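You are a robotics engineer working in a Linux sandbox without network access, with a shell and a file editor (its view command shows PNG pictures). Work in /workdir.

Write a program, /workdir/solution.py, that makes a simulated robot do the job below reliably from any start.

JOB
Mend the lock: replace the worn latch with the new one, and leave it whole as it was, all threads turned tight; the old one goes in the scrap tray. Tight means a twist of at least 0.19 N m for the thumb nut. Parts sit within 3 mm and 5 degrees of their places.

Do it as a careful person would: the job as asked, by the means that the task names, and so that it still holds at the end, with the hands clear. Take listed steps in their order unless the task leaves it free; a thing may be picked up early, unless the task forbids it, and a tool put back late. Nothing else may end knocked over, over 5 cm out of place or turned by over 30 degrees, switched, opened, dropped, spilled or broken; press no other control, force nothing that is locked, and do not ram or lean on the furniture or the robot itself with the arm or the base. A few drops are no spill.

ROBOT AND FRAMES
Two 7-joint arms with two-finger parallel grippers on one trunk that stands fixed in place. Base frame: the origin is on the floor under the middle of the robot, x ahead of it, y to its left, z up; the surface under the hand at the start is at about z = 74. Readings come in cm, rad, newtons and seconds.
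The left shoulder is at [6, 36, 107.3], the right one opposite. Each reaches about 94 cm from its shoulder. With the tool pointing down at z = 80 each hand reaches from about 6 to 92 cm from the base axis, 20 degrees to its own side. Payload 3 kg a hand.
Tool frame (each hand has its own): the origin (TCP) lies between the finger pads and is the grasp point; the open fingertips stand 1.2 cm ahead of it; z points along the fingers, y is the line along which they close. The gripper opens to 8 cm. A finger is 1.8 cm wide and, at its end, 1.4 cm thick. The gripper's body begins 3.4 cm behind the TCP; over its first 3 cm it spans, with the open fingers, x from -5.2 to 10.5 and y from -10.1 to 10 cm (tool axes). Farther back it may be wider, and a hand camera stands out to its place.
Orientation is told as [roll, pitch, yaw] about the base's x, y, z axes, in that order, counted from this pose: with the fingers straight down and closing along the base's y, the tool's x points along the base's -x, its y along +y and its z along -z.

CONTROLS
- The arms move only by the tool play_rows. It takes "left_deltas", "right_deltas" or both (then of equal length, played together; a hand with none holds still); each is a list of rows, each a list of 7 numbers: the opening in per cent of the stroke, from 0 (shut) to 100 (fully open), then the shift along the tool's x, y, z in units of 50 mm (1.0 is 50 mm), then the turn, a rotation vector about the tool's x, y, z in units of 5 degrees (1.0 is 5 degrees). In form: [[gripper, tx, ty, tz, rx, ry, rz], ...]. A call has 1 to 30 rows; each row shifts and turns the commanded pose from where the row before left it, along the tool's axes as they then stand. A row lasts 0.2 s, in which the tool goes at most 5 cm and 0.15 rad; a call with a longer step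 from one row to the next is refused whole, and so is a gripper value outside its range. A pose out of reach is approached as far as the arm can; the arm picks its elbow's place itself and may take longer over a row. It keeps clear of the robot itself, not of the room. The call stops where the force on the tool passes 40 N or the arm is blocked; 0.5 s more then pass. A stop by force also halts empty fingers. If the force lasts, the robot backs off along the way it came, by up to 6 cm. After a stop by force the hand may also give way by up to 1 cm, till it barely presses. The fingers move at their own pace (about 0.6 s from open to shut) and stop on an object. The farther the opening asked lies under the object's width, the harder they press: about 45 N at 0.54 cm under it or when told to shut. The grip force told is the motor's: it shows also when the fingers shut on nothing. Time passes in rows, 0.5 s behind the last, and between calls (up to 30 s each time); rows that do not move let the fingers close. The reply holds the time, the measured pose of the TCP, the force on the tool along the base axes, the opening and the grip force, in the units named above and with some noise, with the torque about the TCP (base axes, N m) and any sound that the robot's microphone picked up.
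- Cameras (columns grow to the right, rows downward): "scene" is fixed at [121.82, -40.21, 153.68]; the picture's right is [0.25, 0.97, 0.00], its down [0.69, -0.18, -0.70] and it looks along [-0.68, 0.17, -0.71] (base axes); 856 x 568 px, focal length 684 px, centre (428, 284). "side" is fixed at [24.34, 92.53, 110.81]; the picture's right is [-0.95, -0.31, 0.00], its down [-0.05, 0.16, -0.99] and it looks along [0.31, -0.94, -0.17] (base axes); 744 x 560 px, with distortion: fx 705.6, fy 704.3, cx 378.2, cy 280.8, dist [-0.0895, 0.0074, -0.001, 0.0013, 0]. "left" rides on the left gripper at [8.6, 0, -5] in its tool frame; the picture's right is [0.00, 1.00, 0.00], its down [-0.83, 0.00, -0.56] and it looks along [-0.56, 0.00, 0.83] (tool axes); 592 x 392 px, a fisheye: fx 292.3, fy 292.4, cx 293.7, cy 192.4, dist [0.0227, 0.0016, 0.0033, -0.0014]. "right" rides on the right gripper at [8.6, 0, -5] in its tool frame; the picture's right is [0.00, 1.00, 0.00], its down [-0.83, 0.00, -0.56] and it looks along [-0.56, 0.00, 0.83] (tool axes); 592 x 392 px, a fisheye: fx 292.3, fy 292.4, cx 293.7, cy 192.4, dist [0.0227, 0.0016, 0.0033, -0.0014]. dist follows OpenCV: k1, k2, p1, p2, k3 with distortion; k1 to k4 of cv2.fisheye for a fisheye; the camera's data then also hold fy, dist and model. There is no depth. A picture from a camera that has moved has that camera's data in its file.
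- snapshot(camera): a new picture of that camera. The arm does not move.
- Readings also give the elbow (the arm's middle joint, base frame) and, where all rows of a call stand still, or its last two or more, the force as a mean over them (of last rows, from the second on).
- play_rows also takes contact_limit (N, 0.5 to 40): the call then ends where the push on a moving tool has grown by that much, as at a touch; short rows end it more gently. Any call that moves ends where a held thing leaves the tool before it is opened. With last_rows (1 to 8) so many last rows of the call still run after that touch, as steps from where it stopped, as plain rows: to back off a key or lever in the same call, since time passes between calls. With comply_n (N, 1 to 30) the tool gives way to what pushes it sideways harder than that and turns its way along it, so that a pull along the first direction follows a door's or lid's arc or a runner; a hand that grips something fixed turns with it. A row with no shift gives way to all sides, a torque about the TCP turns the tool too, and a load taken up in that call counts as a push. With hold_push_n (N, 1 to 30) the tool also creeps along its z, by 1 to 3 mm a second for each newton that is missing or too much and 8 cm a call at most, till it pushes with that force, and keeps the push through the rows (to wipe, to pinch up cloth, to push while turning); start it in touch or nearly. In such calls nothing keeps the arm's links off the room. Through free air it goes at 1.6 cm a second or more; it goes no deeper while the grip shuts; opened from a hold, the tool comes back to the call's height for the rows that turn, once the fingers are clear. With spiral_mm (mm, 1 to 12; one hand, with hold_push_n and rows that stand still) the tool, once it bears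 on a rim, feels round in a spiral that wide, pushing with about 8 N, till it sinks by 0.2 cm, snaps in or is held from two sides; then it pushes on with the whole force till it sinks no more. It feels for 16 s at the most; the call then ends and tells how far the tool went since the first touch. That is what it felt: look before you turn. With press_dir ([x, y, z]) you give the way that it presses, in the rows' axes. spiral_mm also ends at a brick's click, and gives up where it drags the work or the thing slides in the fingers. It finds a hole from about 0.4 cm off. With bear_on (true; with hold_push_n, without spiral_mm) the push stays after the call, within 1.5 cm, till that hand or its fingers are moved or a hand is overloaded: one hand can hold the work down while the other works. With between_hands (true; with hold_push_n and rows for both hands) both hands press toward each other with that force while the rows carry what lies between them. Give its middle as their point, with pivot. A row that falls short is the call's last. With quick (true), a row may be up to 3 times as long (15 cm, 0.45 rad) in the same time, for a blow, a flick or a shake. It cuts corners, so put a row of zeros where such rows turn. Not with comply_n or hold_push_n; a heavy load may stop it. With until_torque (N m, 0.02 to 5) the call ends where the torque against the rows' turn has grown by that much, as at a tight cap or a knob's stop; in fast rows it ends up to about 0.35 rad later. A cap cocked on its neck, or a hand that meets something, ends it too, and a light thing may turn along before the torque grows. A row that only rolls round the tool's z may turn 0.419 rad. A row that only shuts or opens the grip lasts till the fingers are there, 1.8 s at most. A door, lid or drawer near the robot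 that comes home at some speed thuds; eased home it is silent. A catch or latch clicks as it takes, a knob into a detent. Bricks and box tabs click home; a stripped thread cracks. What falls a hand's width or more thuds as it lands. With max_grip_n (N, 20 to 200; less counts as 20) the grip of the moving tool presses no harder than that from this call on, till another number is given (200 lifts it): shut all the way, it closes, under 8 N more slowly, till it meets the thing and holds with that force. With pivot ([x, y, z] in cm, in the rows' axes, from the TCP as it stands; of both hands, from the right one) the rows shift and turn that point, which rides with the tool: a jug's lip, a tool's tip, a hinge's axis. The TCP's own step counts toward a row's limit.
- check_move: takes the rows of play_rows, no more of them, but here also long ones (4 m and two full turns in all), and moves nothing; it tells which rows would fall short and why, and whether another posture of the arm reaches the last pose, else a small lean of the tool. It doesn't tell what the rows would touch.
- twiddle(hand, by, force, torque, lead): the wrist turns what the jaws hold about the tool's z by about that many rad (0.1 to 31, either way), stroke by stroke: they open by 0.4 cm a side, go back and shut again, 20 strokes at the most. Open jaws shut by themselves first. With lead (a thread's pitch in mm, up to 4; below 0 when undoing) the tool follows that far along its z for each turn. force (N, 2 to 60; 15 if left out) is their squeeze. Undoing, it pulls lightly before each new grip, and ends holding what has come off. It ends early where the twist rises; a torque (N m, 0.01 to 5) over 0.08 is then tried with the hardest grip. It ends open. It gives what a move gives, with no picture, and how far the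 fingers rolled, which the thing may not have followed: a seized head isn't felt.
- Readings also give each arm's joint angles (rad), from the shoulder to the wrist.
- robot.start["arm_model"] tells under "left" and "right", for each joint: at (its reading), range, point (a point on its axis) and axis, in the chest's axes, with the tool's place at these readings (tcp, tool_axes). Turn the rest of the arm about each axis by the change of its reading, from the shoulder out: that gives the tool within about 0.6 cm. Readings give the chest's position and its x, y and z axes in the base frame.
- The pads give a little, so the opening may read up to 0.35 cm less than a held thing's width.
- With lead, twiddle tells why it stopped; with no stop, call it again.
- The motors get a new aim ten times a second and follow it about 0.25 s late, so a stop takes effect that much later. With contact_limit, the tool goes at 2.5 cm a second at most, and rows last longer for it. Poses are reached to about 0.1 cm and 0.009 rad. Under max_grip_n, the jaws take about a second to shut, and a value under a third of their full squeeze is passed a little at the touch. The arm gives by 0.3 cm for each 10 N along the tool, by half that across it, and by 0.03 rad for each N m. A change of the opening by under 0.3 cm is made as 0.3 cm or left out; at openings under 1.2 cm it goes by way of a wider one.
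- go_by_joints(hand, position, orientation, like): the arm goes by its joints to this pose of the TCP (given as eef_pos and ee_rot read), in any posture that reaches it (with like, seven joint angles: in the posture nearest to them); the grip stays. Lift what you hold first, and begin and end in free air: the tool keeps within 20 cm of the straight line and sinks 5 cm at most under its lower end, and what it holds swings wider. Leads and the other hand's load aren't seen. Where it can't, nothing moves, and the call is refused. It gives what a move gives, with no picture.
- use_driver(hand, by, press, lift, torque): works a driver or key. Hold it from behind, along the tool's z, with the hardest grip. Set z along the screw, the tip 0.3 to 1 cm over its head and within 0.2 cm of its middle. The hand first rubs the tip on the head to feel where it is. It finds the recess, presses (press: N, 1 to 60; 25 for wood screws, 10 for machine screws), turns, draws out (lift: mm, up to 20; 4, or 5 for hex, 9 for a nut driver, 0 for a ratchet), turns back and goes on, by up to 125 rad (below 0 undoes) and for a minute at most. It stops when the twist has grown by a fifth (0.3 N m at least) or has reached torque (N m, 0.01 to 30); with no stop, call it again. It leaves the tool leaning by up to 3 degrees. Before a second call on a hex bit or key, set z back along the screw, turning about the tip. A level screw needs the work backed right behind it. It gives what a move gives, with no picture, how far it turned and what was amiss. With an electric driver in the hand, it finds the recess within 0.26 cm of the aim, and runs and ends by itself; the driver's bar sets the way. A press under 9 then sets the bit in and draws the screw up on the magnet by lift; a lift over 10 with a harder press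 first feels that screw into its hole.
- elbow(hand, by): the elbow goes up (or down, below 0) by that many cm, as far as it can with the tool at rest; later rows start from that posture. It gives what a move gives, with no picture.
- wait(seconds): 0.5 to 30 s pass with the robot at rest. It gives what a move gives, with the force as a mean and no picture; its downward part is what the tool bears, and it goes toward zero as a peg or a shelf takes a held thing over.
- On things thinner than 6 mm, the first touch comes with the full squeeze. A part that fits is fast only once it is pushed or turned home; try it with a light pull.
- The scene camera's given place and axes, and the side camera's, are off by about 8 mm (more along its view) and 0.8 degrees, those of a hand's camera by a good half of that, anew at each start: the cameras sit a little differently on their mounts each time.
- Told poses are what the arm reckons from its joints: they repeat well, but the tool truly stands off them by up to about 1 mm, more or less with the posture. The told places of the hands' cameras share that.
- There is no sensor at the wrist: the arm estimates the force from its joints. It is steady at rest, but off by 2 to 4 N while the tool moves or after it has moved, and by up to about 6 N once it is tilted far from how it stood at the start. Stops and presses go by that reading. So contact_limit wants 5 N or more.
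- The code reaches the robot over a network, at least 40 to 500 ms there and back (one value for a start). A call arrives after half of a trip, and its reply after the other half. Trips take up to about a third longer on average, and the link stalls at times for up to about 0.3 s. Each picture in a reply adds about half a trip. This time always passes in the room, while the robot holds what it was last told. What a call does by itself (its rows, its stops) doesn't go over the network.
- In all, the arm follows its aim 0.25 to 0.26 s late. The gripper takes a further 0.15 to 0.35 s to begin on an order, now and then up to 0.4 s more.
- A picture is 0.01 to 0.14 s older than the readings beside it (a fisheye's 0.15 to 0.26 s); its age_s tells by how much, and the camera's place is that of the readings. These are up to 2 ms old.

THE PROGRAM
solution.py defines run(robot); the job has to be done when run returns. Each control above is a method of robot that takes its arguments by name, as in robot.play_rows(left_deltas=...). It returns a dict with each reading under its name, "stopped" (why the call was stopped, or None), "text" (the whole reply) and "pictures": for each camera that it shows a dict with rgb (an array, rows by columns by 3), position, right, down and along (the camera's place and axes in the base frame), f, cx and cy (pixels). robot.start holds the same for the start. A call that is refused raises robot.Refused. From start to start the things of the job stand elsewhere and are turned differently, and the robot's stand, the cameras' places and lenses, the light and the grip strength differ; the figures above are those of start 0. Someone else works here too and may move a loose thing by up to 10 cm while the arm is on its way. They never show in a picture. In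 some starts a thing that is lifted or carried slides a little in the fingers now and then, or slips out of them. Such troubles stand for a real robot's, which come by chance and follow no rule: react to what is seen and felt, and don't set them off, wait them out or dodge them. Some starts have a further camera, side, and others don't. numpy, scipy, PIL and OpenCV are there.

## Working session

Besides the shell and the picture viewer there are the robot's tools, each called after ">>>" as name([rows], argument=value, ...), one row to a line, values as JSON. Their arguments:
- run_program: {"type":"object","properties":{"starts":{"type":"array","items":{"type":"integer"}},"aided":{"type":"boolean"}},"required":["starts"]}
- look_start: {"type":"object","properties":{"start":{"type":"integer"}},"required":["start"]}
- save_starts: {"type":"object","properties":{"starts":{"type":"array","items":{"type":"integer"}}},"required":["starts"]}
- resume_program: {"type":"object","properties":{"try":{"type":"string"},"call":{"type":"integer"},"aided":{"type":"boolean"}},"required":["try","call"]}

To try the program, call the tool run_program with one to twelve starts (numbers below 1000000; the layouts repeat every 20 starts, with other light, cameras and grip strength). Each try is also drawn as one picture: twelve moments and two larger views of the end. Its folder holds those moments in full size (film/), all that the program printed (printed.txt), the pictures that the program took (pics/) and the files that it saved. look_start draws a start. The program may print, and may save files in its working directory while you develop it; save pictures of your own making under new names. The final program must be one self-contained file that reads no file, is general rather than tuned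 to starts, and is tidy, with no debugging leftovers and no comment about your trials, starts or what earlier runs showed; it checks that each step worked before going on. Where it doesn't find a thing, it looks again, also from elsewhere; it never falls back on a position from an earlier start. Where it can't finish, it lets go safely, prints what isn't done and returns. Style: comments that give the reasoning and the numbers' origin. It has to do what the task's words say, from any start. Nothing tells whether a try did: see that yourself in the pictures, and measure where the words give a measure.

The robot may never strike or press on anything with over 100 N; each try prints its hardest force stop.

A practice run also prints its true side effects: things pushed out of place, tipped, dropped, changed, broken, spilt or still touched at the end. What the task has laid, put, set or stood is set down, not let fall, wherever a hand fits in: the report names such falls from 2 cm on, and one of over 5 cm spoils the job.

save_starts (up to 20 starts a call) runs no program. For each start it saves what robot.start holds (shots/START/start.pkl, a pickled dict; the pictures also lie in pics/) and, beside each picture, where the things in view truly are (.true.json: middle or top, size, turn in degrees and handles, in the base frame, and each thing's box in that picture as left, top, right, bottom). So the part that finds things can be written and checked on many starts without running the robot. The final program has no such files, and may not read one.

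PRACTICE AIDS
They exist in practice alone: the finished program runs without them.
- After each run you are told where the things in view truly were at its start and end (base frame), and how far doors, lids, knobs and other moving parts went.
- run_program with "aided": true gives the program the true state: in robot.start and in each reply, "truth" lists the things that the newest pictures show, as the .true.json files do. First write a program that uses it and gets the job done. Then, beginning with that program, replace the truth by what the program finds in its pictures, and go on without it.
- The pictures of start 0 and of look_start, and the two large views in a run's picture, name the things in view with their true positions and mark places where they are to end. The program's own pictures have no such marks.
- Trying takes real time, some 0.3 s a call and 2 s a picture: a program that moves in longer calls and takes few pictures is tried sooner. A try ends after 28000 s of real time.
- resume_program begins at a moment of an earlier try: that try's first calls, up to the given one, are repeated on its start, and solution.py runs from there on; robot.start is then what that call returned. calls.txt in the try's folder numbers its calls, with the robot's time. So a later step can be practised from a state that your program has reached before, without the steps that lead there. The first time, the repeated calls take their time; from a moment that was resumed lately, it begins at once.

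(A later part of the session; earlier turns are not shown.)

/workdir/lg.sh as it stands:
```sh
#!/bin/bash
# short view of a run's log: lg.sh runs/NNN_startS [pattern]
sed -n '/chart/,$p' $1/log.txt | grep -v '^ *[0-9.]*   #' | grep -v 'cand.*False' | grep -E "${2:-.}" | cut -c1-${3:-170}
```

```bash
cd /workdir && cat src/p3_hand.py src/p4_bench.py src/dbg.py
```

```text
# ---------------------------------------------------------------------------
# Moving a hand
# ---------------------------------------------------------------------------

class Trouble(Exception):
    """An attempt went wrong; the step may be tried again."""


class Stuck(Exception):
    """The job cannot go on."""


STROKE = 8.0             # the jaws' full opening
FINGERTIP = 1.26         # from the TCP to the finger ends
TOUCH = 6                # N: clear of the 2 to 4 N by which the force reading wanders
WRIST = (-3.55, 1.9)     # the last joint's range, less a margin
ARM_SPAN = 71.3          # shoulder to wrist: 71.9 cm by the arm model, less a margin
WRIST_OFFSET = (8.8, 20.7)   # the wrist lies this far inward of the tool's axis and behind the TCP
# The gripper's body and its camera form a cross; the figures are the description's.
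BODY = np.array([[*xy, -3.4] for bar in (box(3.3, 10.1), rect(-5.2, 11.5, -3, 3))
                 for xy in (*bar, *along(bar, 2)[0])])


class Hand:
    """One arm and its gripper. `latest` is the newest reply, shared by both hands."""

    def __init__(self, robot, side, latest):
        self.robot, self.side, self.latest = robot, side, latest
        self.camera = Camera()
        self.sign = 1 if side == "right" else -1
        self.shoulder = np.add(latest["chest position"], latest["arm_model"][side]["point"][0])
        self.parking = tool_pose((40, -50 * self.sign, 106), 0)
        self.stations = [tool_pose((x, -18 * self.sign, 106), 0) for x in (40, 64)]
        self.opening = STROKE
        self.holds = None

    @property
    def pose(self):
        turn = Rotation.from_euler("xyz", self.latest[self.side + "_ee_rot"])
        return pose(self.latest[self.side + "_eef_pos"], turn.as_matrix() @ DOWN)

    @property
    def width(self):
        return self.latest[self.side + "_grip_width"]

    def outline(self, opening):
        """Points on the underside of the fingers, the body and the camera, in the tool's frame."""
        fingers = [[x, side * (opening / 2 + y), z] for x in (-0.9, 0.9) for side in (-1, 1)
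                   for y, z in ((0, FINGERTIP), (1.4, FINGERTIP), (2.4, -1.5))]
        return np.vstack([fingers, BODY])

    # -- what the arm can reach --

    def bearing(self, position):
        return np.arctan2(position[1] - self.shoulder[1], position[0] - self.shoulder[0])

    def wrist(self, T):
        """The last joint's angle at a pose: the tool's yaw counted from the arm's plane."""
        middle = np.mean(WRIST)
        return middle + wrap(self.sign * (self.bearing(T[:3, 3]) - attitude(T)[0]) - middle)

    def at_wrist(self, position, angle):
        """The upright tool pose at which the last joint has this angle."""
        return tool_pose(position, self.bearing(position) - self.sign * angle)

    def span(self, T):
        """How far the wrist is from the shoulder at a pose."""
        axis, b = T[:3, 2], self.bearing(T[:3, 3])
        outward = np.array([np.cos(b), np.sin(b), 0])
        outward -= axis * (outward @ axis)
        wrist = T[:3, 3] - WRIST_OFFSET[0] * outward / norm(outward) - WRIST_OFFSET[1] * axis
        return norm(wrist - self.shoulder)

    def strain(self, T):
        """0 for an easy pose, 1 near a limit, infinite beyond one."""
        angle, span = self.wrist(T), self.span(T)
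        if span > ARM_SPAN or not WRIST[0] < angle < WRIST[1]:
            return np.inf
        return max(ramp(min(angle - WRIST[0], WRIST[1] - angle), 0.6, 0), 2 * ramp(span, ARM_SPAN - 4, ARM_SPAN))

    def leaned(self, T, most):
        """The pose tipped outward about the TCP, as little as brings it within reach."""
        b = self.bearing(T[:3, 3])
        for angle in np.arange(0, most + 1e-6, 0.03):
            tipped = pose(T[:3, 3], (screw(rx=angle * np.sin(b), ry=-angle * np.cos(b)) @ T)[:3, :3])
            if self.span(tipped) <= ARM_SPAN - 1:
                break
        return tipped

    def drawn_in(self, T):
        """The pose, shifted toward the shoulder until it is within reach."""
        b = self.bearing(T[:3, 3])
        while self.span(T) > ARM_SPAN - 2:
            T = screw(-np.cos(b), -np.sin(b)) @ T
        return T

    # -- motion --

    def path(self, start, end, step):
        """Poses from start to end. Yaw is unwound, so that the wrist stays in its range."""
        a, b = (np.r_[T[:3, 3], self.bearing(T[:3, 3]) - self.sign * self.wrist(T), attitude(T)[1]]
                for T in (start, end))
        count = int(max(norm((b - a)[:3]) / step, norm((b - a)[3:]) / 0.14)) + 1
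        return [tool_pose(c[:3], c[3], c[4:]) for c in np.linspace(a, b, count + 1)]

    def row(self, shift=(0, 0, 0), turn=(0, 0, 0)):
        """A row in play_rows' units, from a shift in cm and a turn in rad."""
        return [100 * self.opening / STROKE, *(float(x) / 5 for x in shift),
                *(float(x) / 5 for x in np.degrees(turn))]

    def rows_through(self, targets, step):
        rows = []
        for start, end in zip([self.pose, *targets], targets):
            path = self.path(start, end, step)
            steps = [inv(A) @ B for A, B in zip(path, path[1:])]
            rows += [self.row(D[:3, 3], Rotation.from_matrix(D[:3, :3]).as_rotvec()) for D in steps]
        return rows

    def rows_rolling(self, angle, per_row, shift=(0, 0, 0)):
        """Rows that roll about the tool's z while it shifts along its present axes."""
        count = int(np.ceil(abs(angle) / per_row))
        return [self.row(put(screw(rz=-angle * k / count), shift) / count, (0, 0, angle / count))
                for k in range(count)]

    def play(self, rows, **options):
        """Plays rows; tells why they were stopped, or None."""
        for first in range(0, len(rows), 30):
            self.latest.update(self.robot.play_rows(**{self.side + "_deltas": rows[first:first + 30]}, **options))
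            dbg_play(self, rows[first:first + 30], options)  #DBG
            if self.holds and self.width < 0.3:
                thing, self.holds = self.holds, None
                thing.pose = self.pose @ thing.grip
                raise Trouble(f"the {thing.name} slipped out of the fingers")
            if self.latest["stopped"]:
                return self.latest["stopped"]
        return None

    def move(self, *targets, step=4.5, pause=0):
        """Goes through free air."""
        stopped = self.play(self.rows_through(targets, step) + [self.row()] * pause)
        if stopped or gap(self.pose, targets[-1])[0] > 1:
            raise Trouble(f"the {self.side} hand did not get where it was sent ({stopped})")

    def settle(self, target):
        """A move ends up to 1 mm off; repeating what is missing about halves that."""
        for _ in range(3):
            self.move(target, step=2)
            shift, turn = gap(self.pose, target)
            if shift < 0.07 and turn < 0.007:
                break

    def feel(self, target, limit=TOUCH):
        """Creeps to the target until a touch; tells how far short of it the tool stays.

        At 1 cm/s the stop's delay of 0.25 s adds less than 10 N. A stop counts only
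        when a second try gets no farther, since the force reading is noisy.
        """
        short = np.inf
        for _ in range(5):
            stopped = self.play(self.rows_through([target], 0.2), contact_limit=limit)
            before, short = short, gap(self.pose, target)[0]
            if not stopped or short < 0.1 or before - short < 0.1:
                break
        return short

    def jaws(self, opening):
        self.opening = opening
        self.play([self.row()])

    def look(self, *targets, step=4.5):
        """A picture, after a pause: a fisheye's is up to 0.26 s older than the readings."""
        self.move(*(targets or [self.pose]), step=step, pause=2)
        reply = self.robot.snapshot(camera=self.side)
        dbg_look(self, reply)  #DBG
        return View(self.camera, reply["pictures"][self.side], self.pose, self.width)


# ---------------------------------------------------------------------------
# The bench: what lies where, and where a hand has room
# ---------------------------------------------------------------------------

class Thing:
    """Something on the bench. `perches` are the things, with heights, on which it may lie."""

    def __init__(self, name, shape, perches=(), grasps=(), width=None, opening=None):
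        self.name, self.shape, self.perches = name, shape, perches
        self.grasps = grasps                        # tool poses in the thing's frame
        self.width, self.opening = width, opening   # of the jaws on it, and round it
        self.pose = None                            # where it was last seen or put
        self.grip = None                            # its pose in the tool's frame while held

    @property
    def centre(self):
        return put(self.pose, self.shape.centre)


# A nut is taken by its rim, the cover by its boss, a latch by its stem between the
# guides and the stud. The fingertips stay 2 mm over the level that the thing lies on.
NUT_GRASPS = [tool_pose((0, 0, 1.45), yaw) for yaw in np.arange(12) * np.pi / 6]
COVER_GRASPS = [tool_pose((*BOSS, 1.9), yaw) for yaw in (0, 0.6, -0.6, 1.6, -1.6, np.pi)]
LATCH_GRASPS = [tool_pose((0, -1.6, 1.45), yaw) for yaw in (np.pi / 2, -np.pi / 2)]

CELL = 0.5
XS, YS = np.arange(0, 120, CELL), np.arange(-80, 80, CELL)


def cells(points):
    index = np.rint((points[..., :2] - (XS[0], YS[0])) / CELL).astype(int)
    return np.clip(index, 0, (len(XS) - 1, len(YS) - 1))


def disc(radius):
    return cv2.getStructuringElement(cv2.MORPH_ELLIPSE, (2 * round(radius / CELL) + 1,) * 2)


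def depth(relief, points):
    """How far the worst of the points lies under the relief."""
    return (relief[tuple(cells(points).T)] - points[:, 2]).max()


class Bench:
    def __init__(self):
        self.lock = Thing("lock", WHOLE_LOCK)
        self.rest = Thing("cover rest", REST)
        self.tray = Thing("scrap tray", TRAY)
        self.cover = Thing("cover", COVER, [(self.rest, REST_TOP), (self.lock, CASE_TOP)], COVER_GRASPS, 2.88, 4.8)
        self.nuts = [Thing("thumb nut", NUT, [(self.lock, COVER_TOP)], NUT_GRASPS, 2.5, 4.0) for _ in STUDS]
        self.worn, self.new = (
            Thing(name, LATCH, [(self.tray, TRAY_FLOOR), (self.lock, LATCH_SEAT[2, 3])], LATCH_GRASPS, 0.95, 2.6)
            for name in ("worn latch", "new latch"))
        self.things = [self.lock, self.rest, self.tray, self.cover, *self.nuts, self.worn, self.new]
        self.bare = np.zeros((len(XS), len(YS)), bool)
        self.tall = np.zeros(self.bare.shape)

    def chart(self, views):
        """Maps the bare table. Whatever else is there and has no name, such as a standing
        leaflet, counts as tall and as 1.5 cm wider than it looks."""
        table = np.max([view.plan("table", XS, YS, TABLE, unseen=-1) for view in views], 0)
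        self.bare = table > 0.7
        other = (table >= 0) & ~self.bare & (self.relief(1.5) == TABLE)
        other = cv2.morphologyEx(other.astype(np.uint8), cv2.MORPH_OPEN, disc(2))   # drops shadows
        self.tall = CELL * distance_transform_edt(cv2.dilate(other, disc(1.5)))

    def intrusion(self, points):
        """How far the worst of the points reaches into something tall, of up to 28 cm."""
        return (self.tall[tuple(cells(points).T)] * (points[:, 2] < TABLE + 28)).max()

    def relief(self, margin, without=()):
        """A map of heights, with the known things widened by the margin."""
        heights = np.zeros(self.bare.shape, np.float32)
        bodies = [put(thing.pose, prism.corners) for thing in self.things
                  if thing.pose is not None and thing not in without for prism in thing.shape.prisms]
        for corners in sorted(bodies, key=lambda corners: corners[:, 2].max()):
            hull = cv2.convexHull(cells(corners)[:, ::-1].astype(np.int32))
            cv2.fillConvexPoly(heights, hull, corners[:, 2].max() - TABLE)
        return TABLE + cv2.dilate(heights, disc(margin))

    def free_places(self, thing, near, most=24):
        """Points of bare table with room for the thing and the fingers, the nearest first."""
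        unnamed = cv2.morphologyEx((~self.bare).astype(np.uint8), cv2.MORPH_OPEN, disc(0.5))
        room = CELL * distance_transform_edt((unnamed == 0) & (self.relief(0, [thing]) == TABLE))
        points = grid(np.arange(38, 80, 3), np.arange(-55, 40, 3))
        points = points[room[tuple(cells(points).T)] > norm(thing.shape.corners[:, :2], axis=1).max() + 4]
        return points[np.argsort(norm(points - near[:2], axis=1))[:most]]

    # -- telling things in a picture --

    def is_it(self, view, thing, T):
        """Tells a thing from its lookalikes: the rails of the rest, the lock's brass, its twin."""
        if thing.perches and T[2, 3] < TABLE + 0.2:
            others = [other for other in self.things if other not in (self.lock, self.rest)]
            if self.relief(0.5, others)[tuple(cells(put(T, thing.shape.centre)))] > TABLE:
                return False
        if thing.shape is LATCH:
            rust = view.colour_at("rust", put(T, [(0, y, 1.1) for y in range(-5, 2)]), unseen=0.5)
            return (rust.mean() > 0.5) == (thing is self.worn)
        if thing.shape is NUT:
            return all(nut is thing or nut.pose is None or gap(nut.pose, T)[0] > 1.5 for nut in self.nuts)
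        return True

    def match(self, thing, guesses, pattern):
        """Fits (view, pose) guesses; gives the poses that edges and colours bear out, the best first."""
        found = []
        for view, guess in guesses:
            far = gap(view.eye, guess)[0] > 28
            T, support = fit([view], thing.shape, guess, reaches=(8, 5, 3, 2, 2) if far else (16, 12, 8, 5, 3, 2, 2))
            likeness = view.resemblance(pattern, T)
            if len(pattern) == 1 or support > 0.5 and support * likeness > 0.33: dbg('   match' if len(pattern) == 1 else '   cand', thing.name, dp(T), 'support %.2f like %.2f' % (support, likeness), self.is_it(view, thing, T))  #DBG
            if support > 0.5 and support * likeness > 0.36 and self.is_it(view, thing, T):
                found.append((support * likeness, T))
        return [T for _, T in sorted(found, key=lambda pair: -pair[0])]

    def recognise(self, thing, view, expected):
        """The thing's exact pose, if it is about where expected. There its own colour is proof
        enough: inside the lock, the brass all round spoils the rest of a pattern."""
        found = self.match(thing, [(view, expected)], thing.shape.pattern[:1])
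        return found[0] if found and gap(found[0], expected)[0] < 1.5 else None

    def search(self, thing, views, centre=(60, 0), radius=45):
        """Poses at which the views show the thing, the likeliest first."""
        areas = [(TABLE, centre, radius, 6)]
        areas += [(TABLE + z, host.pose[:2, 3], 8, 2) for host, z in thing.perches if host.pose is not None]
        flips = (0, np.pi) if thing.shape is LATCH else (0,)   # the pattern hardly tells head from tail
        guesses = [(view, T @ screw(rz=flip)) for view in views for area in areas
                   for T, _ in spot(view, thing.shape, *area) for flip in flips]
        return self.match(thing, guesses, thing.shape.pattern)
import pickle as _pk, time as _tm, traceback as _tb
_LOG=[];_LOOKS=[];_T={'t':0}
def dbg(*a):
    with open('log.txt','a') as f: f.write('%6.1f '%_T['t']+' '.join(str(np.round(x,3).tolist()) if isinstance(x,(np.ndarray,np.floating,float)) else str(x) for x in a)+'\n')
def dp(T):
    if T is None: return 'None'
    tilt=np.degrees(np.arccos(min(1,T[2,2])));return '(%.2f %.2f %.2f y%.1f t%.1f)'%(*T[:3,3],np.degrees(np.arctan2(T[1,0],T[0,0])),tilt)
def dbg_play(h,rows,options):
    L=h.latest;_T['t']=L['time_s'];s=h.side;_T['n']=_T.get('n',0)+1
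    snd=[l for l in L['text'].split('\n') if not l.startswith(('left','right','chest','time','stopped'))]
    dbg('  #%d'%_T['n'],s[0],len(rows),options or '',L[s+'_eef_pos'],L[s+'_ee_rot'],'F',L.get(s+'_force'),'tz',L[s+'_ft_torque'][2],'w',L[s+'_grip_width'],L[s+'_gripper_force'],'j',L[s+'_joint angles'][2],L[s+'_joint angles'][6],('STOP '+L['stopped'][:110]) if L['stopped'] else '',' '.join(snd)[:150])
def dbg_look(h,reply):
    _T['n']=_T.get('n',0)+1
    p=reply['pictures'][h.side];k=len(_LOOKS);_LOOKS.append(1)
    _pk.dump(dict(side=h.side,tool=h.pose,width=h.width,mount=h.camera.mount,table=h.camera.table_colour,truth=reply.get('truth'),pic={**p,'rgb':cv2.imencode('.png',p['rgb'])[1]}),open('look%03d.pk'%k,'wb'))
    dbg('  #%d'%_T['n'],'LOOK',k,*['%s%s y%s t%s'%(t['name'][:5],t['centre'],t['yaw']+90,t.get('tilt')) for t in reply.get('truth') or [] if 'centre' in t and 'yaw' in t and any(n in t['name'] for n in ('latch','nut','cover','tray'))])
def dbg_chart(b):
    r=b.relief(0.5);im=np.dstack([b.bare*120,np.clip((r-TABLE)*40,0,255),(b.tall>0)*255]).astype(np.uint8)
    cv2.imwrite('chart.png',cv2.resize(im[::-1,::-1],None,fx=2,fy=2,interpolation=cv2.INTER_NEAREST))
    dbg('chart',*[t.name+dp(t.pose) for t in b.things])
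_run=run
def run(robot):
    try:_run(robot)
    except Exception:
        dbg(_tb.format_exc());print(_tb.format_exc()[-700:])
def dd(D): return '[%.2f %.2f %.2f | %.1f %.1f %.1f]'%(*D[:3,3],*np.degrees(Rotation.from_matrix(D[:3,:3]).as_rotvec()))
```

```bash
cd /workdir && cat src/p5_handling.py
```

```text
# ---------------------------------------------------------------------------
# Finding, taking, carrying and setting down
# ---------------------------------------------------------------------------

class Worker:
    """Both hands at the bench. One is out over the table at a time; the other is parked."""

    def __init__(self, robot):
        latest = dict(robot.start)
        self.right, self.left = (Hand(robot, side, latest) for side in ("right", "left"))
        self.hand = self.right
        self.bench = Bench()

    # -- getting about --

    def load(self):
        """Points of the working hand and of what it holds, in the tool's frame."""
        hand, thing = self.hand, self.hand.holds
        if thing is None:
            return hand.outline(hand.opening)
        skin = np.vstack([thing.shape.corners, thing.shape.samples[::3, :3]])
        return np.vstack([hand.outline(hand.width), put(thing.grip, skin)])

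    def route(self, target):
        """Poses to the target that clear everything by 1 cm and stay low otherwise. Where
        something tall is in the way, the route bends back toward the robot."""
        hand, points = self.hand, self.load()
        relief = self.bench.relief(2, [hand.holds])
        routes = []
        for back in (0, 6, 12, 20):
            stops = [hand.pose, *([screw(-back) @ T for T in (hand.pose, target)] if back else []), target]
            path = [hand.pose] + [T for a, b in zip(stops, stops[1:]) for T in hand.path(a, b, 2.9)[1:]]
            # Rising two rows early and sinking two late makes up for the corners that the arm cuts.
            lifts = maximum_filter1d([max(0, depth(relief, put(T, points)) + 1) for T in path], 5)
            path = [raised(T, lift) for T, lift in zip(path, lifts)]
            intrusions = [self.bench.intrusion(put(T, points)) for T in path]
            routes.append((10 * max(intrusions) + sum(intrusions) + back / 2, path))
        return [*min(routes, key=lambda route: route[0])[1], target]

    def travel(self, target):
        self.hand.move(*self.route(target), step=3.5)

    def look_from(self, target):
        """Goes there and takes a picture; what is held is measured anew, since it may slide."""
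        view = self.hand.look(*self.route(target), step=3.5)
        if self.hand.holds:
            self.measure_grip(view)
        return view

    def vantage(self, target):
        """The nearest pose to the target that is within reach and clear of tall things."""
        target = self.hand.drawn_in(target)
        shifted = [screw(-back) @ target for back in range(12)]
        return min(shifted, key=lambda T: self.bench.intrusion(put(T, self.load())))

    def look_at(self, point, height):
        """A picture with the point in its clear part, between the top rim and the fingers."""
        above = self.hand.at_wrist(np.add(point, (0, 0, height)), 0)
        return self.look_from(self.vantage(above @ screw(max(0, 0.5 * height - 5))))

    def use(self, hand):
        if hand is not self.hand:
            self.travel(self.hand.parking)
            self.hand = hand
        if not hand.camera.calibrated:
            self.calibrate()

    # -- finding --

    def survey(self):
        """Looks the bench over from high up with both hands, and finds the lock."""
        bench, views = self.bench, []
        for hand, other in ((self.left, self.right), (self.right, self.left)):
            other.move(other.parking)
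            views += [hand.look(station) for station in hand.stations]
        for thing in (bench.lock, bench.tray, bench.rest, bench.new):
            thing.pose = next(iter(bench.search(thing, views)), None)
        for y in (0, -40):
            if bench.lock.pose is None:
                views.append(self.right.look(tool_pose((50, y, 106), 0)))
                bench.lock.pose = next(iter(bench.search(bench.lock, views[-1:])), None)
        if bench.lock.pose is None:
            raise Stuck("the lock is nowhere to be seen")
        bench.chart(views)
        dbg_chart(bench)  #DBG
        self.use(self.right)

    def calibrate(self):
        """The camera sits up to 5 mm and half a degree off its told place, too much for the
        fits of this job. Views of the lock from four sides give its pose and the mount."""
        hand, lock = self.hand, self.bench.lock
        over = lock.pose[:3, 3] + (0, 0, 15)
        views = [self.look_from(self.vantage(hand.at_wrist(over, angle) @ screw(y=aside)))
                 for angle, aside in ((1.5, 5), (0, -5), (-1.5, 5), (-3, -5))]
        views.append(self.look_at(lock.pose[:3, 3], 30))
        # Starting with the farthest view keeps the first errors, in pixels, small.
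        guess, _ = fit(views[-1:], lock.shape, lock.pose)
        found, support = fit(views, lock.shape, guess, reaches=(30, 20, 12, 8, 5, 3, 2, 2), calibrate=True)
        dbg('calibrated', hand.side, dp(found), support, fit.last[4][6:12])  #DBG
        if support < 0.6:
            hand.camera.mount = NOMINAL_MOUNT
            raise Trouble(f"the {hand.side} camera's pictures do not fit the lock")
        hand.camera.calibrated = True
        if hand is self.right:
            lock.pose = found

    def lock_in(self, view):
        """The lock's pose as this view has it, so that the view's own small errors cancel."""
        lock = self.bench.lock
        found, support = fit([view], lock.shape, lock.pose, (0.1, 0.1, 0.04, 0.003, 0.003, 0.008), (6, 4, 3, 2, 2))
        dbg('   lock_in', dp(found), support)  #DBG
        return found if support > 0.5 else lock.pose

    def confirm(self, thing, guess):
        """Looks at a place from close by; a thing that is merely near it gets a look of its own."""
        for _ in range(3):
            view = self.look_at(guess[:3, 3], 12)
            found = self.bench.recognise(thing, view, guess)
            if found is None:
                found = next(iter(self.bench.search(thing, [view], guess[:2, 3], 13)), None)
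            if found is None:
                return False
            if gap(found, guess)[0] < 3:
                thing.pose = found
                return True
            guess = found
        return False

    def find(self, thing):
        """Looks where the thing last was, then round about from higher up, then everywhere."""
        last = thing.pose
        if last is not None and self.confirm(thing, last):
            return
        thing.pose = None
        if last is not None:
            view = self.look_at((*last[:2, 3], TABLE), 24)
            if any(self.confirm(thing, T) for T in self.bench.search(thing, [view], last[:2, 3], 25)[:2]):
                return
        for hand in (self.right, self.left):
            for station in hand.stations:
                self.use(hand)
                view = self.look_from(station)
                if any(self.confirm(thing, T) for T in self.bench.search(thing, [view])[:2]):
                    return
        thing.pose = last
        raise Trouble(f"the {thing.name} is nowhere to be seen")

    def measure_grip(self, view):
        """Finds the held thing in the picture. The pads leave it free to shift along the
        tool's x and z and to turn about its y."""
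        thing = self.hand.holds
        axes = abs(thing.grip[:3, :3].T)
        spread = np.r_[axes @ (0.4, 0.06, 0.4), axes @ (0.02, 0.15, 0.02 if thing.shape is LATCH else 0.05)]
        fits = []
        for turn in (0, 0.15, -0.15, 0.35, -0.35):
            guess = view.tool @ screw(ry=turn) @ thing.grip
            fits.append(fit([view], thing.shape, guess, spread, (24, 16, 12, 8, 5, 3, 2, 2)))
            if fits[-1][1] > 0.7:
                break
        found, support = max(fits, key=lambda pair: pair[1])
        dbg('   grip', thing.name, dp(found), 'change', dd(inv(view.tool) @ found @ inv(thing.grip)), 'support', [round(float(f[1]), 2) for f in fits])  #DBG
        if support > 0.45:
            thing.grip = inv(view.tool) @ found
        view.screens.append((thing.grip, thing.shape.prisms))

    # -- choosing how --

    def effort(self, hand, thing, T, relief, lean=0):
        """What it costs to have the tool at a pose: strain, lean and the depth of any clash."""
        tipped = hand.leaned(T, lean)
        points = put(tipped, hand.outline(thing.opening))
        clash = max(0, depth(relief, points)) + 3 * self.bench.intrusion(points)
        return hand.strain(tipped) + 8 * gap(T, tipped)[1] + clash

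    def plan(self, thing, goals, hands, grasps, lean):
        """The best hand and grasp for the way to one of the goals. Where reach or the wrist's
        range forbid that, also a pose on the table from which it can be done."""
        relief = self.bench.relief(0.5, [thing])
        endings = [(min(self.effort(hand, thing, goal @ grasp, relief, lean) for goal in goals) + 0.02 * k, hand, grasp)
                   for hand in hands for k, grasp in enumerate(grasps)]

        def finish(start):
            return min(((cost + self.effort(hand, thing, start @ grasp, relief) + 0.5 * (hand is self.left), hand, grasp)
                        for cost, hand, grasp in endings), key=lambda way: way[0])

        ways = [(*finish(thing.pose), None)]
        beginnings = [(self.effort(hand, thing, thing.pose @ grasp, relief) + 0.5 * (hand is self.left), hand, grasp)
                      for hand in (self.right, self.left) for grasp in thing.grasps]
        handling = 2.5   # the price of setting down and taking up once more
        if ways[0][0] > handling + min(b[0] for b in beginnings) + min(e[0] for e in endings):
            middle = (thing.pose[:3, 3] + goals[0][:3, 3]) / 2
            for rank, place in enumerate(self.bench.free_places(thing, middle)):
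                for yaw in np.arange(8) * np.pi / 4:
                    stop = screw(*place, TABLE, rz=yaw)
                    rest_of_way = handling + 0.03 * rank + finish(stop)[0]
                    ways += [(cost + self.effort(hand, thing, stop @ grasp, relief) + rest_of_way, hand, grasp, stop)
                             for cost, hand, grasp in beginnings if np.isfinite(cost + rest_of_way)]
        cost, hand, grasp, stop = min(ways, key=lambda way: way[0])
        dbg('plan', thing.name, dp(thing.pose), 'cost', cost, ways[0][0], hand.side, attitude(grasp)[0], 'stop', dp(stop))  #DBG
        if not np.isfinite(cost):
            raise Trouble(f"the {thing.name} is out of reach")
        return hand, grasp, stop

    def best_goal(self, goals, lean):
        """The goal to which the hand brings what it holds most easily."""
        hand, thing = self.hand, self.hand.holds
        relief = self.bench.relief(0.5, [thing])
        return min(goals, key=lambda goal: self.effort(hand, thing, goal @ inv(thing.grip), relief, lean))

    # -- taking and leaving --

    def pick(self, thing, grasp):
        """Takes a thing after a last look from above the grasp, and lifts it by 3 cm."""
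        hand, bench = self.hand, self.bench
        hand.jaws(STROKE)
        view = self.look_from(raised(thing.pose @ grasp, 7))
        found = bench.recognise(thing, view, thing.pose)
        if found is None:
            raise Trouble(f"the {thing.name} is no longer where it was")
        thing.pose, target = found, found @ grasp
        # Between the walls of the case or of the tray the jaws open no more than they must.
        roomy = depth(bench.relief(0.5, [thing]), put(target, hand.outline(thing.opening))) < 0
        hand.jaws(thing.opening if roomy else thing.width + 0.7)
        hand.settle(raised(target, 2.5))
        if hand.feel(target) > 0.25:
            raise Trouble(f"the fingers met something over the {thing.name}")
        hand.settle(target)
        hand.jaws(0)
        if abs(hand.width - thing.width) > 0.25:
            raise Trouble(f"the fingers did not close on the {thing.name}")
        # The jaws have drawn it to their middle.
        thing.grip = inv(hand.pose) @ thing.pose
        thing.grip = screw(y=-put(thing.grip, grasp[:3, 3])[1]) @ thing.grip
        hand.holds = thing
        if hand.play(hand.rows_through([raised(hand.pose, 3)], 0.4), contact_limit=20):
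            raise Trouble(f"the {thing.name} catches on something")

    def fetch(self, thing, goals, hands, grasps, lean=0):
        """Gets the thing into a hand that can bring it to one of the goals."""
        for _ in range(3):
            hand, grasp, stop = self.plan(thing, goals, hands, grasps, lean)
            self.use(hand)
            self.pick(thing, grasp)
            if stop is None:
                return
            self.set_down([stop])
            self.find(thing)
        raise Trouble(f"the {thing.name} could not be turned the right way")

    def release(self, opening):
        hand, thing = self.hand, self.hand.holds
        thing.pose, hand.holds = hand.pose @ thing.grip, None
        hand.jaws(opening)
        hand.move(raised(hand.pose, 4), step=1.5)
        hand.jaws(STROKE)

    def set_down(self, goals, lean=0, on=None):
        """Sets the held thing down at one of the goals, which lie on the table or `on` a thing."""
        hand, thing, goal = self.hand, self.hand.holds, self.best_goal(goals, lean)
        level = goal[2, 3]
        view = self.look_from(raised(hand.leaned(goal @ inv(thing.grip), lean), 2.5 if on is None else 6))
        if on is not None:
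            found, support = fit([view], on.shape, on.pose)
            dbg('   on', on.name, dp(found), dp(on.pose), support)  #DBG
        target = hand.leaned(goal @ inv(thing.grip), lean)
        target = raised(target, level - put(target, self.load())[:, 2].min())
        hand.move(raised(target, 1.5 if on is None else 3.5), step=1.5)
        if hand.feel(raised(target, -0.8)) > 1.5:
            raise Trouble(f"the {thing.name} met something on its way down")
        self.release(thing.width + 0.9)
        thing.pose = screw(*thing.pose[:2, 3], level, rz=attitude(thing.pose @ pose(axes=DOWN))[0])

    def lay_aside(self):
        """Lays the held thing on the nearest free bit of table, turned as it is."""
        thing = self.hand.holds
        now = self.hand.pose @ thing.grip
        yaw = attitude(now @ pose(axes=DOWN))[0]
        self.set_down([screw(*place, TABLE, rz=yaw) for place in self.bench.free_places(thing, now[:3, 3], 8)])

    def let_go(self):
        """Ends a failed attempt with the working hand empty and clear of everything."""
        hand = self.hand
        if hand.holds is None:
            hand.jaws(min(hand.width + 0.7, STROKE))
        hand.move(raised(hand.pose, max(0, TABLE + 9 - hand.pose[2, 3])), step=1)
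        if hand.holds:
            self.lay_aside()
        hand.jaws(STROKE)
```

```bash
cd /workdir && cat src/p6_job.py
```

```text
# ---------------------------------------------------------------------------
# The job
# ---------------------------------------------------------------------------

TURN = 2 * np.pi
THREAD_TURNS = 6.0   # from tight to free
TIGHT = 0.36         # N m: the 0.19 asked, 0.1 for the wrist's own friction, and a margin


def spiral(step):
    """Level offsets for a new try: none, then two widening rings."""
    return [screw(), *(screw(*point) for ring in (1, 2) for point in oval((0, 0), ring * step, corners=4 * ring))]


def places_in_tray():
    """Poses for a latch at which it and the fingers on it keep 5 mm from the tray's walls."""
    fingers = np.c_[box(3.2, 0.9) + LATCH_GRASPS[0][:2, 3], np.zeros(4)]
    places = [screw(x, y, TRAY_FLOOR, rz=yaw + flip) for x, y, yaw, flip in itertools.product(
        (0, 0.7, -0.7), (0, 0.9, -0.9), (0, 0.25, -0.25, 0.5, -0.5), (0, np.pi))]
    return [T for T in places
            if (abs(put(T, np.vstack([LATCH.corners, fingers]))[:, :2]) < np.subtract(TRAY_INSIDE, 0.5)).all()]


class Job(Worker):
    """Each step makes one attempt, and is true once its result has been seen or felt."""

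    # -- thumb nuts --

    def nut_seat(self, lock_pose, k):
        return lock_pose @ screw(*STUDS[k], COVER_TOP)

    def wrist_room(self, seat):
        """The wrist's angles between which the hand can turn over a stud and hit nothing."""
        centre = seat[:3, 3] + (0, 0, 1.45)
        ends = []
        for limit in (WRIST[0] + 0.25, WRIST[1] - 0.15):
            angles = np.linspace(0.5 * np.sign(limit), limit, 20)
            clear = [self.bench.intrusion(put(self.hand.at_wrist(centre, angle), BODY)) == 0 for angle in angles]
            ends.append(angles[max(0, np.cumprod(clear).sum() - 1)])
        return ends

    def roll(self, angle, position, per_row=0.4, **options):
        """Rolls the tool about its own axis while the TCP goes to the position."""
        hand = self.hand
        return hand.play(hand.rows_rolling(angle, per_row, put(inv(hand.pose), position)), **options)

    def comes_off(self):
        """A pull of 2 mm: a nut on its thread holds the hand back, with about 7 N."""
        hand = self.hand
        before = hand.pose[2, 3]
        hand.play([hand.row((0, 0, -0.2)), hand.row(), hand.row()])
        rise = hand.pose[2, 3] - before
        hand.play([hand.row((0, 0, 0.2))])
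        return rise > 0.13

    def grip_nut(self, seat, height, angle):
        """Opens, rolls the wrist to the angle, and grips the nut that stands at the height."""
        hand, nut = self.hand, self.bench.nuts[0]
        target = hand.at_wrist(seat[:3, 3] + (0, 0, 1.45 + height), angle)
        hand.jaws(nut.width + 1.1)
        if abs(angle - hand.wrist(hand.pose)) > 0.05:
            self.roll(angle - hand.wrist(hand.pose), target[:3, 3])
        hand.settle(target)
        hand.jaws(0)
        if abs(hand.width - nut.width) > 0.25:
            raise Trouble("the fingers did not close on the thumb nut")

    def unscrew(self, k):
        hand, nut = self.hand, self.bench.nuts[k]
        low, high = self.wrist_room(nut.pose)
        over = hand.at_wrist(nut.pose[:3, 3] + (0, 0, 1.45), high)
        seat = self.nut_seat(self.lock_in(self.look_from(raised(over, 7))), k)
        over[:2, 3] = seat[:2, 3]
        hand.jaws(nut.opening)
        hand.settle(raised(over, 2.5))
        if hand.feel(over) > 0.25:
            raise Trouble("the fingers met something over the thumb nut")
        for turned in np.arange(0, 2 * THREAD_TURNS * TURN, high - low):
            height = PITCH * min(turned / TURN, THREAD_TURNS)
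            self.grip_nut(seat, height, high)
            # 1 mm more than the lead keeps a light pull on, so that a free nut stays off the thread.
            self.roll(low - high, hand.pose[:3, 3] + (0, 0, 0.1 + PITCH * (high - low) / TURN))
            if self.comes_off():
                nut.grip, hand.holds = inv(tool_pose((0, 0, 1.45), 0)), nut
                self.on_stud[k] = False
                hand.move(raised(hand.pose, 1.5), step=0.5)
                return
        raise Trouble("the thumb nut does not come off")

    def take_nut_off(self, k):
        self.use(self.right)
        nut = self.bench.nuts[k]
        if self.on_stud[k]:
            self.unscrew(k)
            self.bench.lock.shape = CLOSED_LOCK
        else:
            self.find(nut)
            if nut.pose[2, 3] < TABLE + 0.2:
                return True
            hand, grasp, _ = self.plan(nut, [nut.pose], [self.right], nut.grasps, 0)
            self.pick(nut, grasp)
        places = self.bench.free_places(nut, self.hand.pose[:3, 3] - (10, 0, 0), 4)
        self.set_down([self.hand.at_wrist((*place, TABLE + 1.45), 0) @ nut.grip for place in places])

    def start_nut(self, k):
        """Takes the nut, sets it on its stud and turns it until the thread holds."""
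        bench, hand, nut = self.bench, self.right, self.bench.nuts[k]
        self.find(nut)
        seat = self.nut_seat(bench.lock.pose, k)
        low, high = self.wrist_room(seat)
        upright = hand.at_wrist(seat[:3, 3] + (0, 0, 1.45), low)
        self.fetch(nut, [upright @ inv(grasp) for grasp in nut.grasps], [hand], nut.grasps)
        for offset in spiral(0.1):
            seat = self.nut_seat(self.lock_in(self.look_from(raised(upright, 2.5))), k)
            target = offset @ screw(*(seat[:3, 3] - (upright @ nut.grip)[:3, 3])) @ upright
            hand.settle(raised(target, 1.5))
            height = hand.feel(target)
            dbg('nut contact', height)  #DBG
            if height < 0.95:   # its bottom is past the stud's tip, which is 1.2 cm over the cover
                self.roll(high - low, hand.pose[:3, 3] - (0, 0, 0.1 + PITCH * (high - low) / TURN))
                if not self.comes_off():
                    nut.pose, hand.holds, self.on_stud[k] = seat, None, True
                    return high - low
            hand.move(raised(hand.pose, 1.5), step=0.5)
        raise Trouble("the thumb nut does not take the thread")

    def tighten(self, k, turned):
        """Turns the nut home, slowly toward the end, since a stop takes a quarter second. The
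        torque reading is noisy, so tight is when three fresh grips in a row are stopped."""
        hand, seat = self.hand, self.bench.nuts[k].pose
        low, high = self.wrist_room(seat)
        stops = 0
        while stops < 3 and turned < (THREAD_TURNS + 3) * TURN:
            left = max(0, THREAD_TURNS * TURN - turned)
            if left > 2 and not stops:
                start, angle, per_row = low, min(high - low, left - 1), 0.4
            else:
                start, angle, per_row = -0.5, 1.0, 0.04
            self.grip_nut(seat, PITCH * left / TURN, start)
            end = hand.pose[:3, 3] - (0, 0, PITCH * angle / TURN)
            stops = stops + 1 if self.roll(angle, end, per_row, until_torque=TIGHT) else 0
            turned += hand.wrist(hand.pose) - start
            dbg('tighten', turned / TURN, hand.wrist(hand.pose) - start, stops)  #DBG
        hand.jaws(self.bench.nuts[k].opening)
        hand.move(raised(hand.pose, 3), step=1.5)
        return stops == 3

    def nut_height(self, k):
        """How far the nut stands over the cover, by a touch on its top with shut fingers."""
        hand = self.hand
        target = hand.at_wrist(self.bench.nuts[k].pose[:3, 3] + (0, 0, NUT_HEIGHT + FINGERTIP), 0)
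        self.travel(raised(target, 1.5))
        hand.jaws(0)
        height = hand.feel(raised(target, -0.5)) - 0.5
        hand.move(raised(target, 2))
        hand.jaws(STROKE)
        dbg('nut height', height)  #DBG
        return height

    def screw_nut_on(self, k):
        self.use(self.right)
        turned = self.start_nut(k)
        tight = self.tighten(k, turned)
        return abs(self.nut_height(k)) < 0.2 and tight

    # -- cover and latches --

    def lies_at(self, thing, seat):
        """Within two thirds of the 3 mm and 5 degrees that the job allows."""
        shift, turn = gap(thing.pose, seat)
        return shift < 0.2 and turn < 0.06

    def take_cover_off(self):
        bench, cover = self.bench, self.bench.cover
        self.use(self.right)
        self.find(cover)
        if cover.pose[2, 3] < TABLE + REST_TOP + 0.2:
            return True
        self.find(bench.rest)
        goals = [bench.rest.pose @ screw(z=REST_TOP, rz=yaw) for yaw in (0, np.pi)]
        self.fetch(cover, goals, [self.right], cover.grasps)
        bench.lock.shape = OPEN_LOCK
        self.set_down(goals, on=bench.rest)

    def scrap_worn_latch(self):
        bench, worn = self.bench, self.bench.worn
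        self.find(bench.tray)
        self.find(worn)
        corners = put(inv(bench.tray.pose) @ worn.pose, LATCH.corners)
        if (abs(corners[:, :2]) < np.add(TRAY_INSIDE, 0.3)).all():
            return True
        goals = [bench.tray.pose @ place for place in places_in_tray()]
        self.fetch(worn, goals, [self.right, self.left], worn.grasps, lean=0.35)
        self.set_down(goals, lean=0.35, on=bench.tray)

    def insert(self, place, clear, offsets):
        """Lowers the held thing to its place in the lock, from a height at which it is clear of
        all that it has to pass. If it stops early, tries again a little to the side."""
        hand, thing = self.hand, self.hand.holds
        for offset in offsets:
            view = self.look_from(raised(self.bench.lock.pose @ place @ inv(thing.grip), clear + 1))
            target = self.lock_in(view) @ offset @ place @ inv(thing.grip)
            hand.settle(raised(target, clear))
            height = hand.feel(raised(target, -0.4)) - 0.4
            dbg('insert', thing.name, offset[:3, 3], 'height', height)  #DBG
            if height < 0.2:
                return
            hand.move(raised(hand.pose, clear + 1 - height), step=0.5)
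        raise Trouble(f"the {thing.name} does not go into its place")

    def fit_new_latch(self):
        bench, new = self.bench, self.bench.new
        self.use(self.right)
        self.find(new)
        seat = bench.lock.pose @ LATCH_SEAT
        if self.lies_at(new, seat):
            return True
        # With the camera toward the tail, the tail and its guides are in the picture.
        self.fetch(new, [seat], [self.right], new.grasps[:1])
        self.insert(LATCH_SEAT, 2.2, [screw(x, y) for y in (0.1, 0.2) for x in (0, 0.06, -0.06)])
        self.release(new.width + 0.7)

    def put_cover_on(self):
        bench, cover = self.bench, self.bench.cover
        self.use(self.right)
        self.find(cover)
        if self.lies_at(cover, bench.lock.pose @ screw(z=CASE_TOP)):
            bench.lock.shape = CLOSED_LOCK
            return True
        self.fetch(cover, [bench.lock.pose @ screw(z=CASE_TOP)], [self.right], cover.grasps)
        self.insert(screw(z=CASE_TOP), 1.9, spiral(0.08))
        self.release(cover.opening)

    # -- the whole --

    def look_over(self):
        self.survey()
        bench, lock = self.bench, self.bench.lock.pose
        bench.cover.pose, bench.worn.pose = lock @ screw(z=CASE_TOP), lock @ LATCH_SEAT
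        for k, nut in enumerate(bench.nuts):
            nut.pose = self.nut_seat(lock, k)
        self.on_stud = [True, True]
        return True

    def persist(self, step, *arguments):
        for _ in range(6):
            try:
                if step(*arguments):
                    return
            except Trouble as trouble:
                print(f"Trouble: {trouble}.")
                dbg('TROUBLE', trouble)  #DBG
                self.let_go()
        raise Stuck("ten attempts failed")

    def do(self):
        steps = [("find the lock", self.look_over),
                 ("take the first thumb nut off", self.take_nut_off, 0),
                 ("take the second thumb nut off", self.take_nut_off, 1),
                 ("take the cover off", self.take_cover_off),
                 ("put the worn latch in the scrap tray", self.scrap_worn_latch),
                 ("fit the new latch", self.fit_new_latch),
                 ("put the cover on", self.put_cover_on),
                 ("screw the first thumb nut on", self.screw_nut_on, 0),
                 ("screw the second thumb nut on", self.screw_nut_on, 1)]
        try:
            while steps:
                dbg('STEP', steps[0][0])  #DBG
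                self.persist(*steps[0][1:])
                steps.pop(0)
            print("The lock is mended.")
        except (Stuck, Trouble) as reason:
            print(f"Stopped: {reason}. Not done: {'; '.join(step[0] for step in steps)}.")
        self.travel(self.hand.parking)


def run(robot):
    Job(robot).do()
```

```bash
cd /workdir && ./lg.sh runs/017_start5 . 200 | tail -40; echo; grep -n "TROUBLE" -B14 runs/017_start5/log.txt | cut -c1-260 | head -60
```

```text
  13.8 chart lock(63.44 -16.07 74.02 y-0.6 t0.0) cover rest(66.13 -40.67 74.00 y-0.3 t0.0) scrap tray(72.63 3.90 74.00 y80.5 t0.0) coverNone thumb nutNone thumb nutNone worn latchNone new latch(45.14 
  43.2 calibrated right (64.02 -16.02 74.02 y-0.0 t0.1) 0.91 [0.15, -0.017, 0.388, -0.012, 0.002, -0.012]
  43.2 STEP take the first thumb nut off
  48.2    lock_in (64.02 -16.05 74.01 y-0.1 t0.1) 0.956
 160.6    grip thumb nut (50.24 -18.96 76.71 y20.9 t12.5) change [0.10 0.00 -0.05 | 0.0 -12.6 0.0] support [0.33, 0.26, 0.45, 0.27, 0.26]
 164.1 TROUBLE the thumb nut met something on its way down
 167.9    grip thumb nut (50.20 -18.97 76.64 y21.4 t12.7) change [0.14 0.00 -0.07 | 0.0 -12.3 0.0] support [0.3, 0.35, 0.45, 0.29, 0.29]
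 173.8 Traceback (most recent call last):
  File "solution.py", line 1331, in run
    try:_run(robot)
        ~~~~^^^^^^^
  File "solution.py", line 1307, in run
    Job(robot).do()
    ~~~~~~~~~~~~~^^
  File "solution.py", line 1303, in do
    self.travel(self.hand.parking)
    ~~~~~~~~~~~^^^^^^^^^^^^^^^^^^^
  File "solution.py", line 780, in travel
    self.hand.move(*self.route(target), step=3.5)
    ~~~~~~~~~~~~~~^^^^^^^^^^^^^^^^^^^^^^^^^^^^^^^
  File "solution.py", line 571, in move
    stopped = self.play(self.rows_through(targets, step) + [self.row()] * pause)
  File "solution.py", line 564, in play
    raise Trouble(f"the {thing.name} slipped out of the fingers")
<run_path>.Trouble: the thumb nut slipped out of the fingers

113- 142.4   #84 r 1  [63.57, -12.66, 80.32] [0.0, 0.002, -2.595] F [0.0, -0.8, 0.0] tz -0.09 w 3.58 0.0 j 0.99 -2.688  
114- 145.7   #85 r 13  [63.6, -12.65, 80.39] [0.002, -0.003, -1.374] F [-0.4, -1.5, 0.0] tz 0.18 w 3.58 0.0 j 0.215 1.911  
115- 146.5   #86 r 1  [63.63, -12.66, 80.29] [-0.003, 0.002, -1.361] F [0.6, -1.7, -0.4] tz 0.12 w 3.58 0.1 j 0.223 1.892  
116- 147.7   #87 r 1  [63.61, -12.66, 80.3] [-0.003, 0.002, -1.361] F [0.2, -1.8, -0.4] tz 0.13 w 2.54 38.1 j 0.223 1.892  
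117- 151.0   #88 r 13  [63.59, -12.69, 80.41] [-0.003, 0.002, -2.593] F [-1.1, -0.6, -1.9] tz 0.06 w 2.54 38.2 j 0.995 -2.695  
118- 152.2   #89 r 3  [63.61, -12.72, 80.58] [-0.003, 0.001, -2.59] F [-0.6, -1.1, -1.4] tz 0.06 w 2.54 38.0 j 0.998 -2.698  
119- 153.0   #90 r 1  [63.6, -12.68, 80.4] [-0.003, 0.001, -2.59] F [-0.4, -0.7, -1.8] tz 0.19 w 2.54 38.0 j 0.995 -2.697  
120- 154.4   #91 r 4  [63.6, -12.68, 81.78] [-0.003, 0.001, -2.59] F [-1.3, -0.1, -1.8] tz -0.04 w 2.46 38.3 j 1.016 -2.707  
121- 160.6   #92 r 28  [50.04, -19.04, 78.07] [0.0, 0.002, 0.365] F [-0.5, -0.9, -0.6] tz 0.19 w 2.46 37.9 j 0.522 0.485  
122- 160.6   #93 LOOK 10 new l[45.6, -11.2, 74.8] y-19.0 t0 lock [64.0, -16.0, 79.0] y0.0 t0 thumb[50.0, -19.0, 76.2] y-33.0 t0 thumb[60.2, -22.0, 79.2] y0.0 t0 worn [66.2, -12.8, 77.0] y0.0 t0 cover[67.0, -40.5, 74.6] y0.0 t0 scrap[73.0, 3.9, 75.5] y82.0 t0
123- 160.6    grip thumb nut (50.24 -18.96 76.71 y20.9 t12.5) change [0.10 0.00 -0.05 | 0.0 -12.6 0.0] support [0.33, 0.26, 0.45, 0.27, 0.26]
124- 161.7   #94 r 1  [49.92, -19.01, 76.99] [0.0, 0.002, 0.372] F [-0.4, -0.8, -1.3] tz 0.13 w 2.46 37.9 j 0.489 0.504  
125- 162.9   #95 r 12 {'contact_limit': 6} [49.96, -18.95, 76.7] [0.0, 0.002, 0.372] F [0.1, -0.8, -1.3] tz 0.15 w 2.46 38.2 j 0.48 0.51 STOP stopped in row 3 (right hand): the force on the tool changed by as much as was asked; the commanded pose now l 
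126- 164.1   #96 r 11 {'contact_limit': 6} [49.96, -18.96, 76.7] [0.0, 0.002, 0.372] F [-0.3, -1.1, -1.2] tz 0.09 w 2.46 37.4 j 0.48 0.51 STOP stopped in row 3 (right hand): the force on the tool changed by as much as was asked; the commanded pose now l 
127: 164.1 TROUBLE the thumb nut met something on its way down
```

```bash
cd /workdir && ./lg.sh runs/017_start9 . 200 | tail -70
```

```text
 988.1    grip thumb nut (64.22 -12.59 81.21 y150.5 t33.5) change [0.03 0.00 -0.02 | 0.5 -0.3 -0.4] support [0.72]
 988.1    lock_in (64.10 -15.99 74.05 y0.1 t0.1) 0.847
 991.8 nut contact 1.393
 995.0    grip thumb nut (64.24 -12.54 81.32 y150.8 t33.6) change [0.04 0.01 -0.01 | 0.6 -0.1 -0.3] support [0.66, 0.46, 0.47, 0.29, 0.44]
 995.0    lock_in (64.11 -16.01 74.06 y0.1 t0.1) 0.857
1000.4 nut contact 1.343
1003.6    grip thumb nut (64.26 -12.51 81.26 y150.6 t33.7) change [-0.04 -0.01 0.01 | -0.2 -0.0 0.2] support [0.66, 0.45, 0.33, 0.35, 0.35]
1003.6    lock_in (64.12 -16.02 74.06 y0.2 t0.1) 0.841
1008.3 nut contact 1.234
1011.5    grip thumb nut (64.23 -12.61 81.20 y149.7 t34.0) change [-0.03 -0.00 0.02 | -0.5 0.4 0.4] support [0.76]
1011.5    lock_in (64.11 -16.02 74.06 y0.1 t0.1) 0.829
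1017.1 nut contact 1.245
1020.3    grip thumb nut (64.28 -12.61 81.21 y149.7 t33.4) change [0.02 0.01 -0.01 | -0.5 -0.1 0.3] support [0.68, 0.5, 0.47, 0.28, 0.41]
1020.3    lock_in (64.13 -16.01 74.07 y0.2 t0.0) 0.851
1026.0 nut contact 1.292
1029.1    grip thumb nut (64.23 -12.49 81.22 y150.0 t34.5) change [0.03 -0.02 -0.01 | 1.0 0.9 -0.5] support [0.72]
1029.1    lock_in (64.12 -16.02 74.06 y0.2 t0.1) 0.857
1032.8 nut contact 1.352
1034.3 TROUBLE the thumb nut does not take the thread
1038.2    grip thumb nut (43.92 -10.24 76.47 y152.8 t0.8) change [-0.13 0.12 0.06 | -0.5 -0.3 0.3] support [0.52, 0.28, 0.36, 0.46, 0.39]
1053.9    match thumb nut (43.79 -10.08 74.00 y152.9 t0.0) support 0.22 like 0.50 True
1056.7    cand thumb nut (42.56 -10.92 74.00 y0.1 t0.0) support 0.63 like 1.00 True
1059.7    match thumb nut (42.48 -10.89 74.00 y0.1 t0.0) support 0.57 like 1.00 True
1059.7 plan thumb nut (42.48 -10.89 74.00 y0.1 t0.0) cost 0.0 0.0 right 0.0 stop None
1063.3    match thumb nut (42.37 -10.64 74.00 y0.6 t0.0) support 0.51 like 1.00 True
1079.0 TROUBLE the thumb nut slipped out of the fingers
1087.8    match thumb nut (56.09 -11.70 79.48 y133.5 t0.2) support 0.29 like 0.86 True
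1087.8    cand thumb nut (53.79 -11.76 74.00 y0.0 t0.0) support 0.51 like 1.00 True
1090.1    match thumb nut (53.80 -11.67 74.00 y-0.3 t0.0) support 0.53 like 0.95 True
1090.1 plan thumb nut (53.80 -11.67 74.00 y-0.3 t0.0) cost 0.0 0.0 right 0.0 stop None
1093.5    match thumb nut (53.73 -11.43 74.00 y0.1 t0.0) support 0.43 like 1.00 True
1093.5 TROUBLE the thumb nut is no longer where it was
1098.6    match thumb nut (53.81 -11.65 74.00 y-0.5 t0.0) support 0.50 like 0.95 True
1098.6    cand thumb nut (53.81 -11.65 74.00 y-0.4 t0.0) support 0.51 like 0.95 True
1098.6 plan thumb nut (53.81 -11.65 74.00 y-0.4 t0.0) cost 0.0 0.0 right 0.0 stop None
1102.3    match thumb nut (53.73 -11.42 74.00 y-0.0 t0.0) support 0.51 like 1.00 True
1122.0    grip thumb nut (63.34 -12.83 80.82 y-149.0 t16.7) change [0.03 0.00 0.06 | 0.0 -17.0 -0.0] support [0.52, 0.54, 0.4, 0.49, 0.58]
1122.0    lock_in (64.11 -16.01 74.05 y0.2 t0.1) 0.843
1125.8 nut contact 1.399
1129.0    grip thumb nut (63.28 -12.81 80.75 y-148.8 t13.8) change [-0.12 0.00 0.13 | -0.0 3.3 -0.0] support [0.62, 0.62, 0.5, 0.35, 0.41]
1129.0    lock_in (64.12 -16.01 74.06 y0.1 t0.1) 0.858
1134.2 nut contact 0.038
1152.5 tighten 1.609 5.058 0
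1164.3 tighten 2.413 5.053 0
1175.8 tighten 3.217 5.054 0
1186.0 tighten 4.023 5.06 0
1196.6 tighten 4.828 5.059 0
1207.7 tighten 5.632 5.05 0
1216.7 tighten 5.841 1.318 0
1228.2 tighten 6.001 1.0 0
1239.8 tighten 6.16 1.003 0
1252.0 tighten 6.319 0.995 0
1264.1 tighten 6.477 0.998 0
1275.4 tighten 6.635 0.993 0
1288.4 tighten 6.794 0.994 0
1298.8 tighten 6.953 1.002 0
1312.0 tighten 7.112 0.997 0
1324.2 tighten 7.271 0.998 0
1336.2 tighten 7.429 0.997 0
1347.5 tighten 7.589 1.002 0
1359.5 tighten 7.747 0.995 0
1371.5 tighten 7.906 0.997 0
1383.5 tighten 8.065 1.0 0
1395.5 tighten 8.224 0.995 0
1407.5 tighten 8.383 1.001 0
1419.8 tighten 8.542 0.999 0
1432.0 tighten 8.702 1.004 0
1442.5 tighten 8.863 1.011 0
1455.1 tighten 9.022 1.002 0
1467.5 nut height -0.016
```

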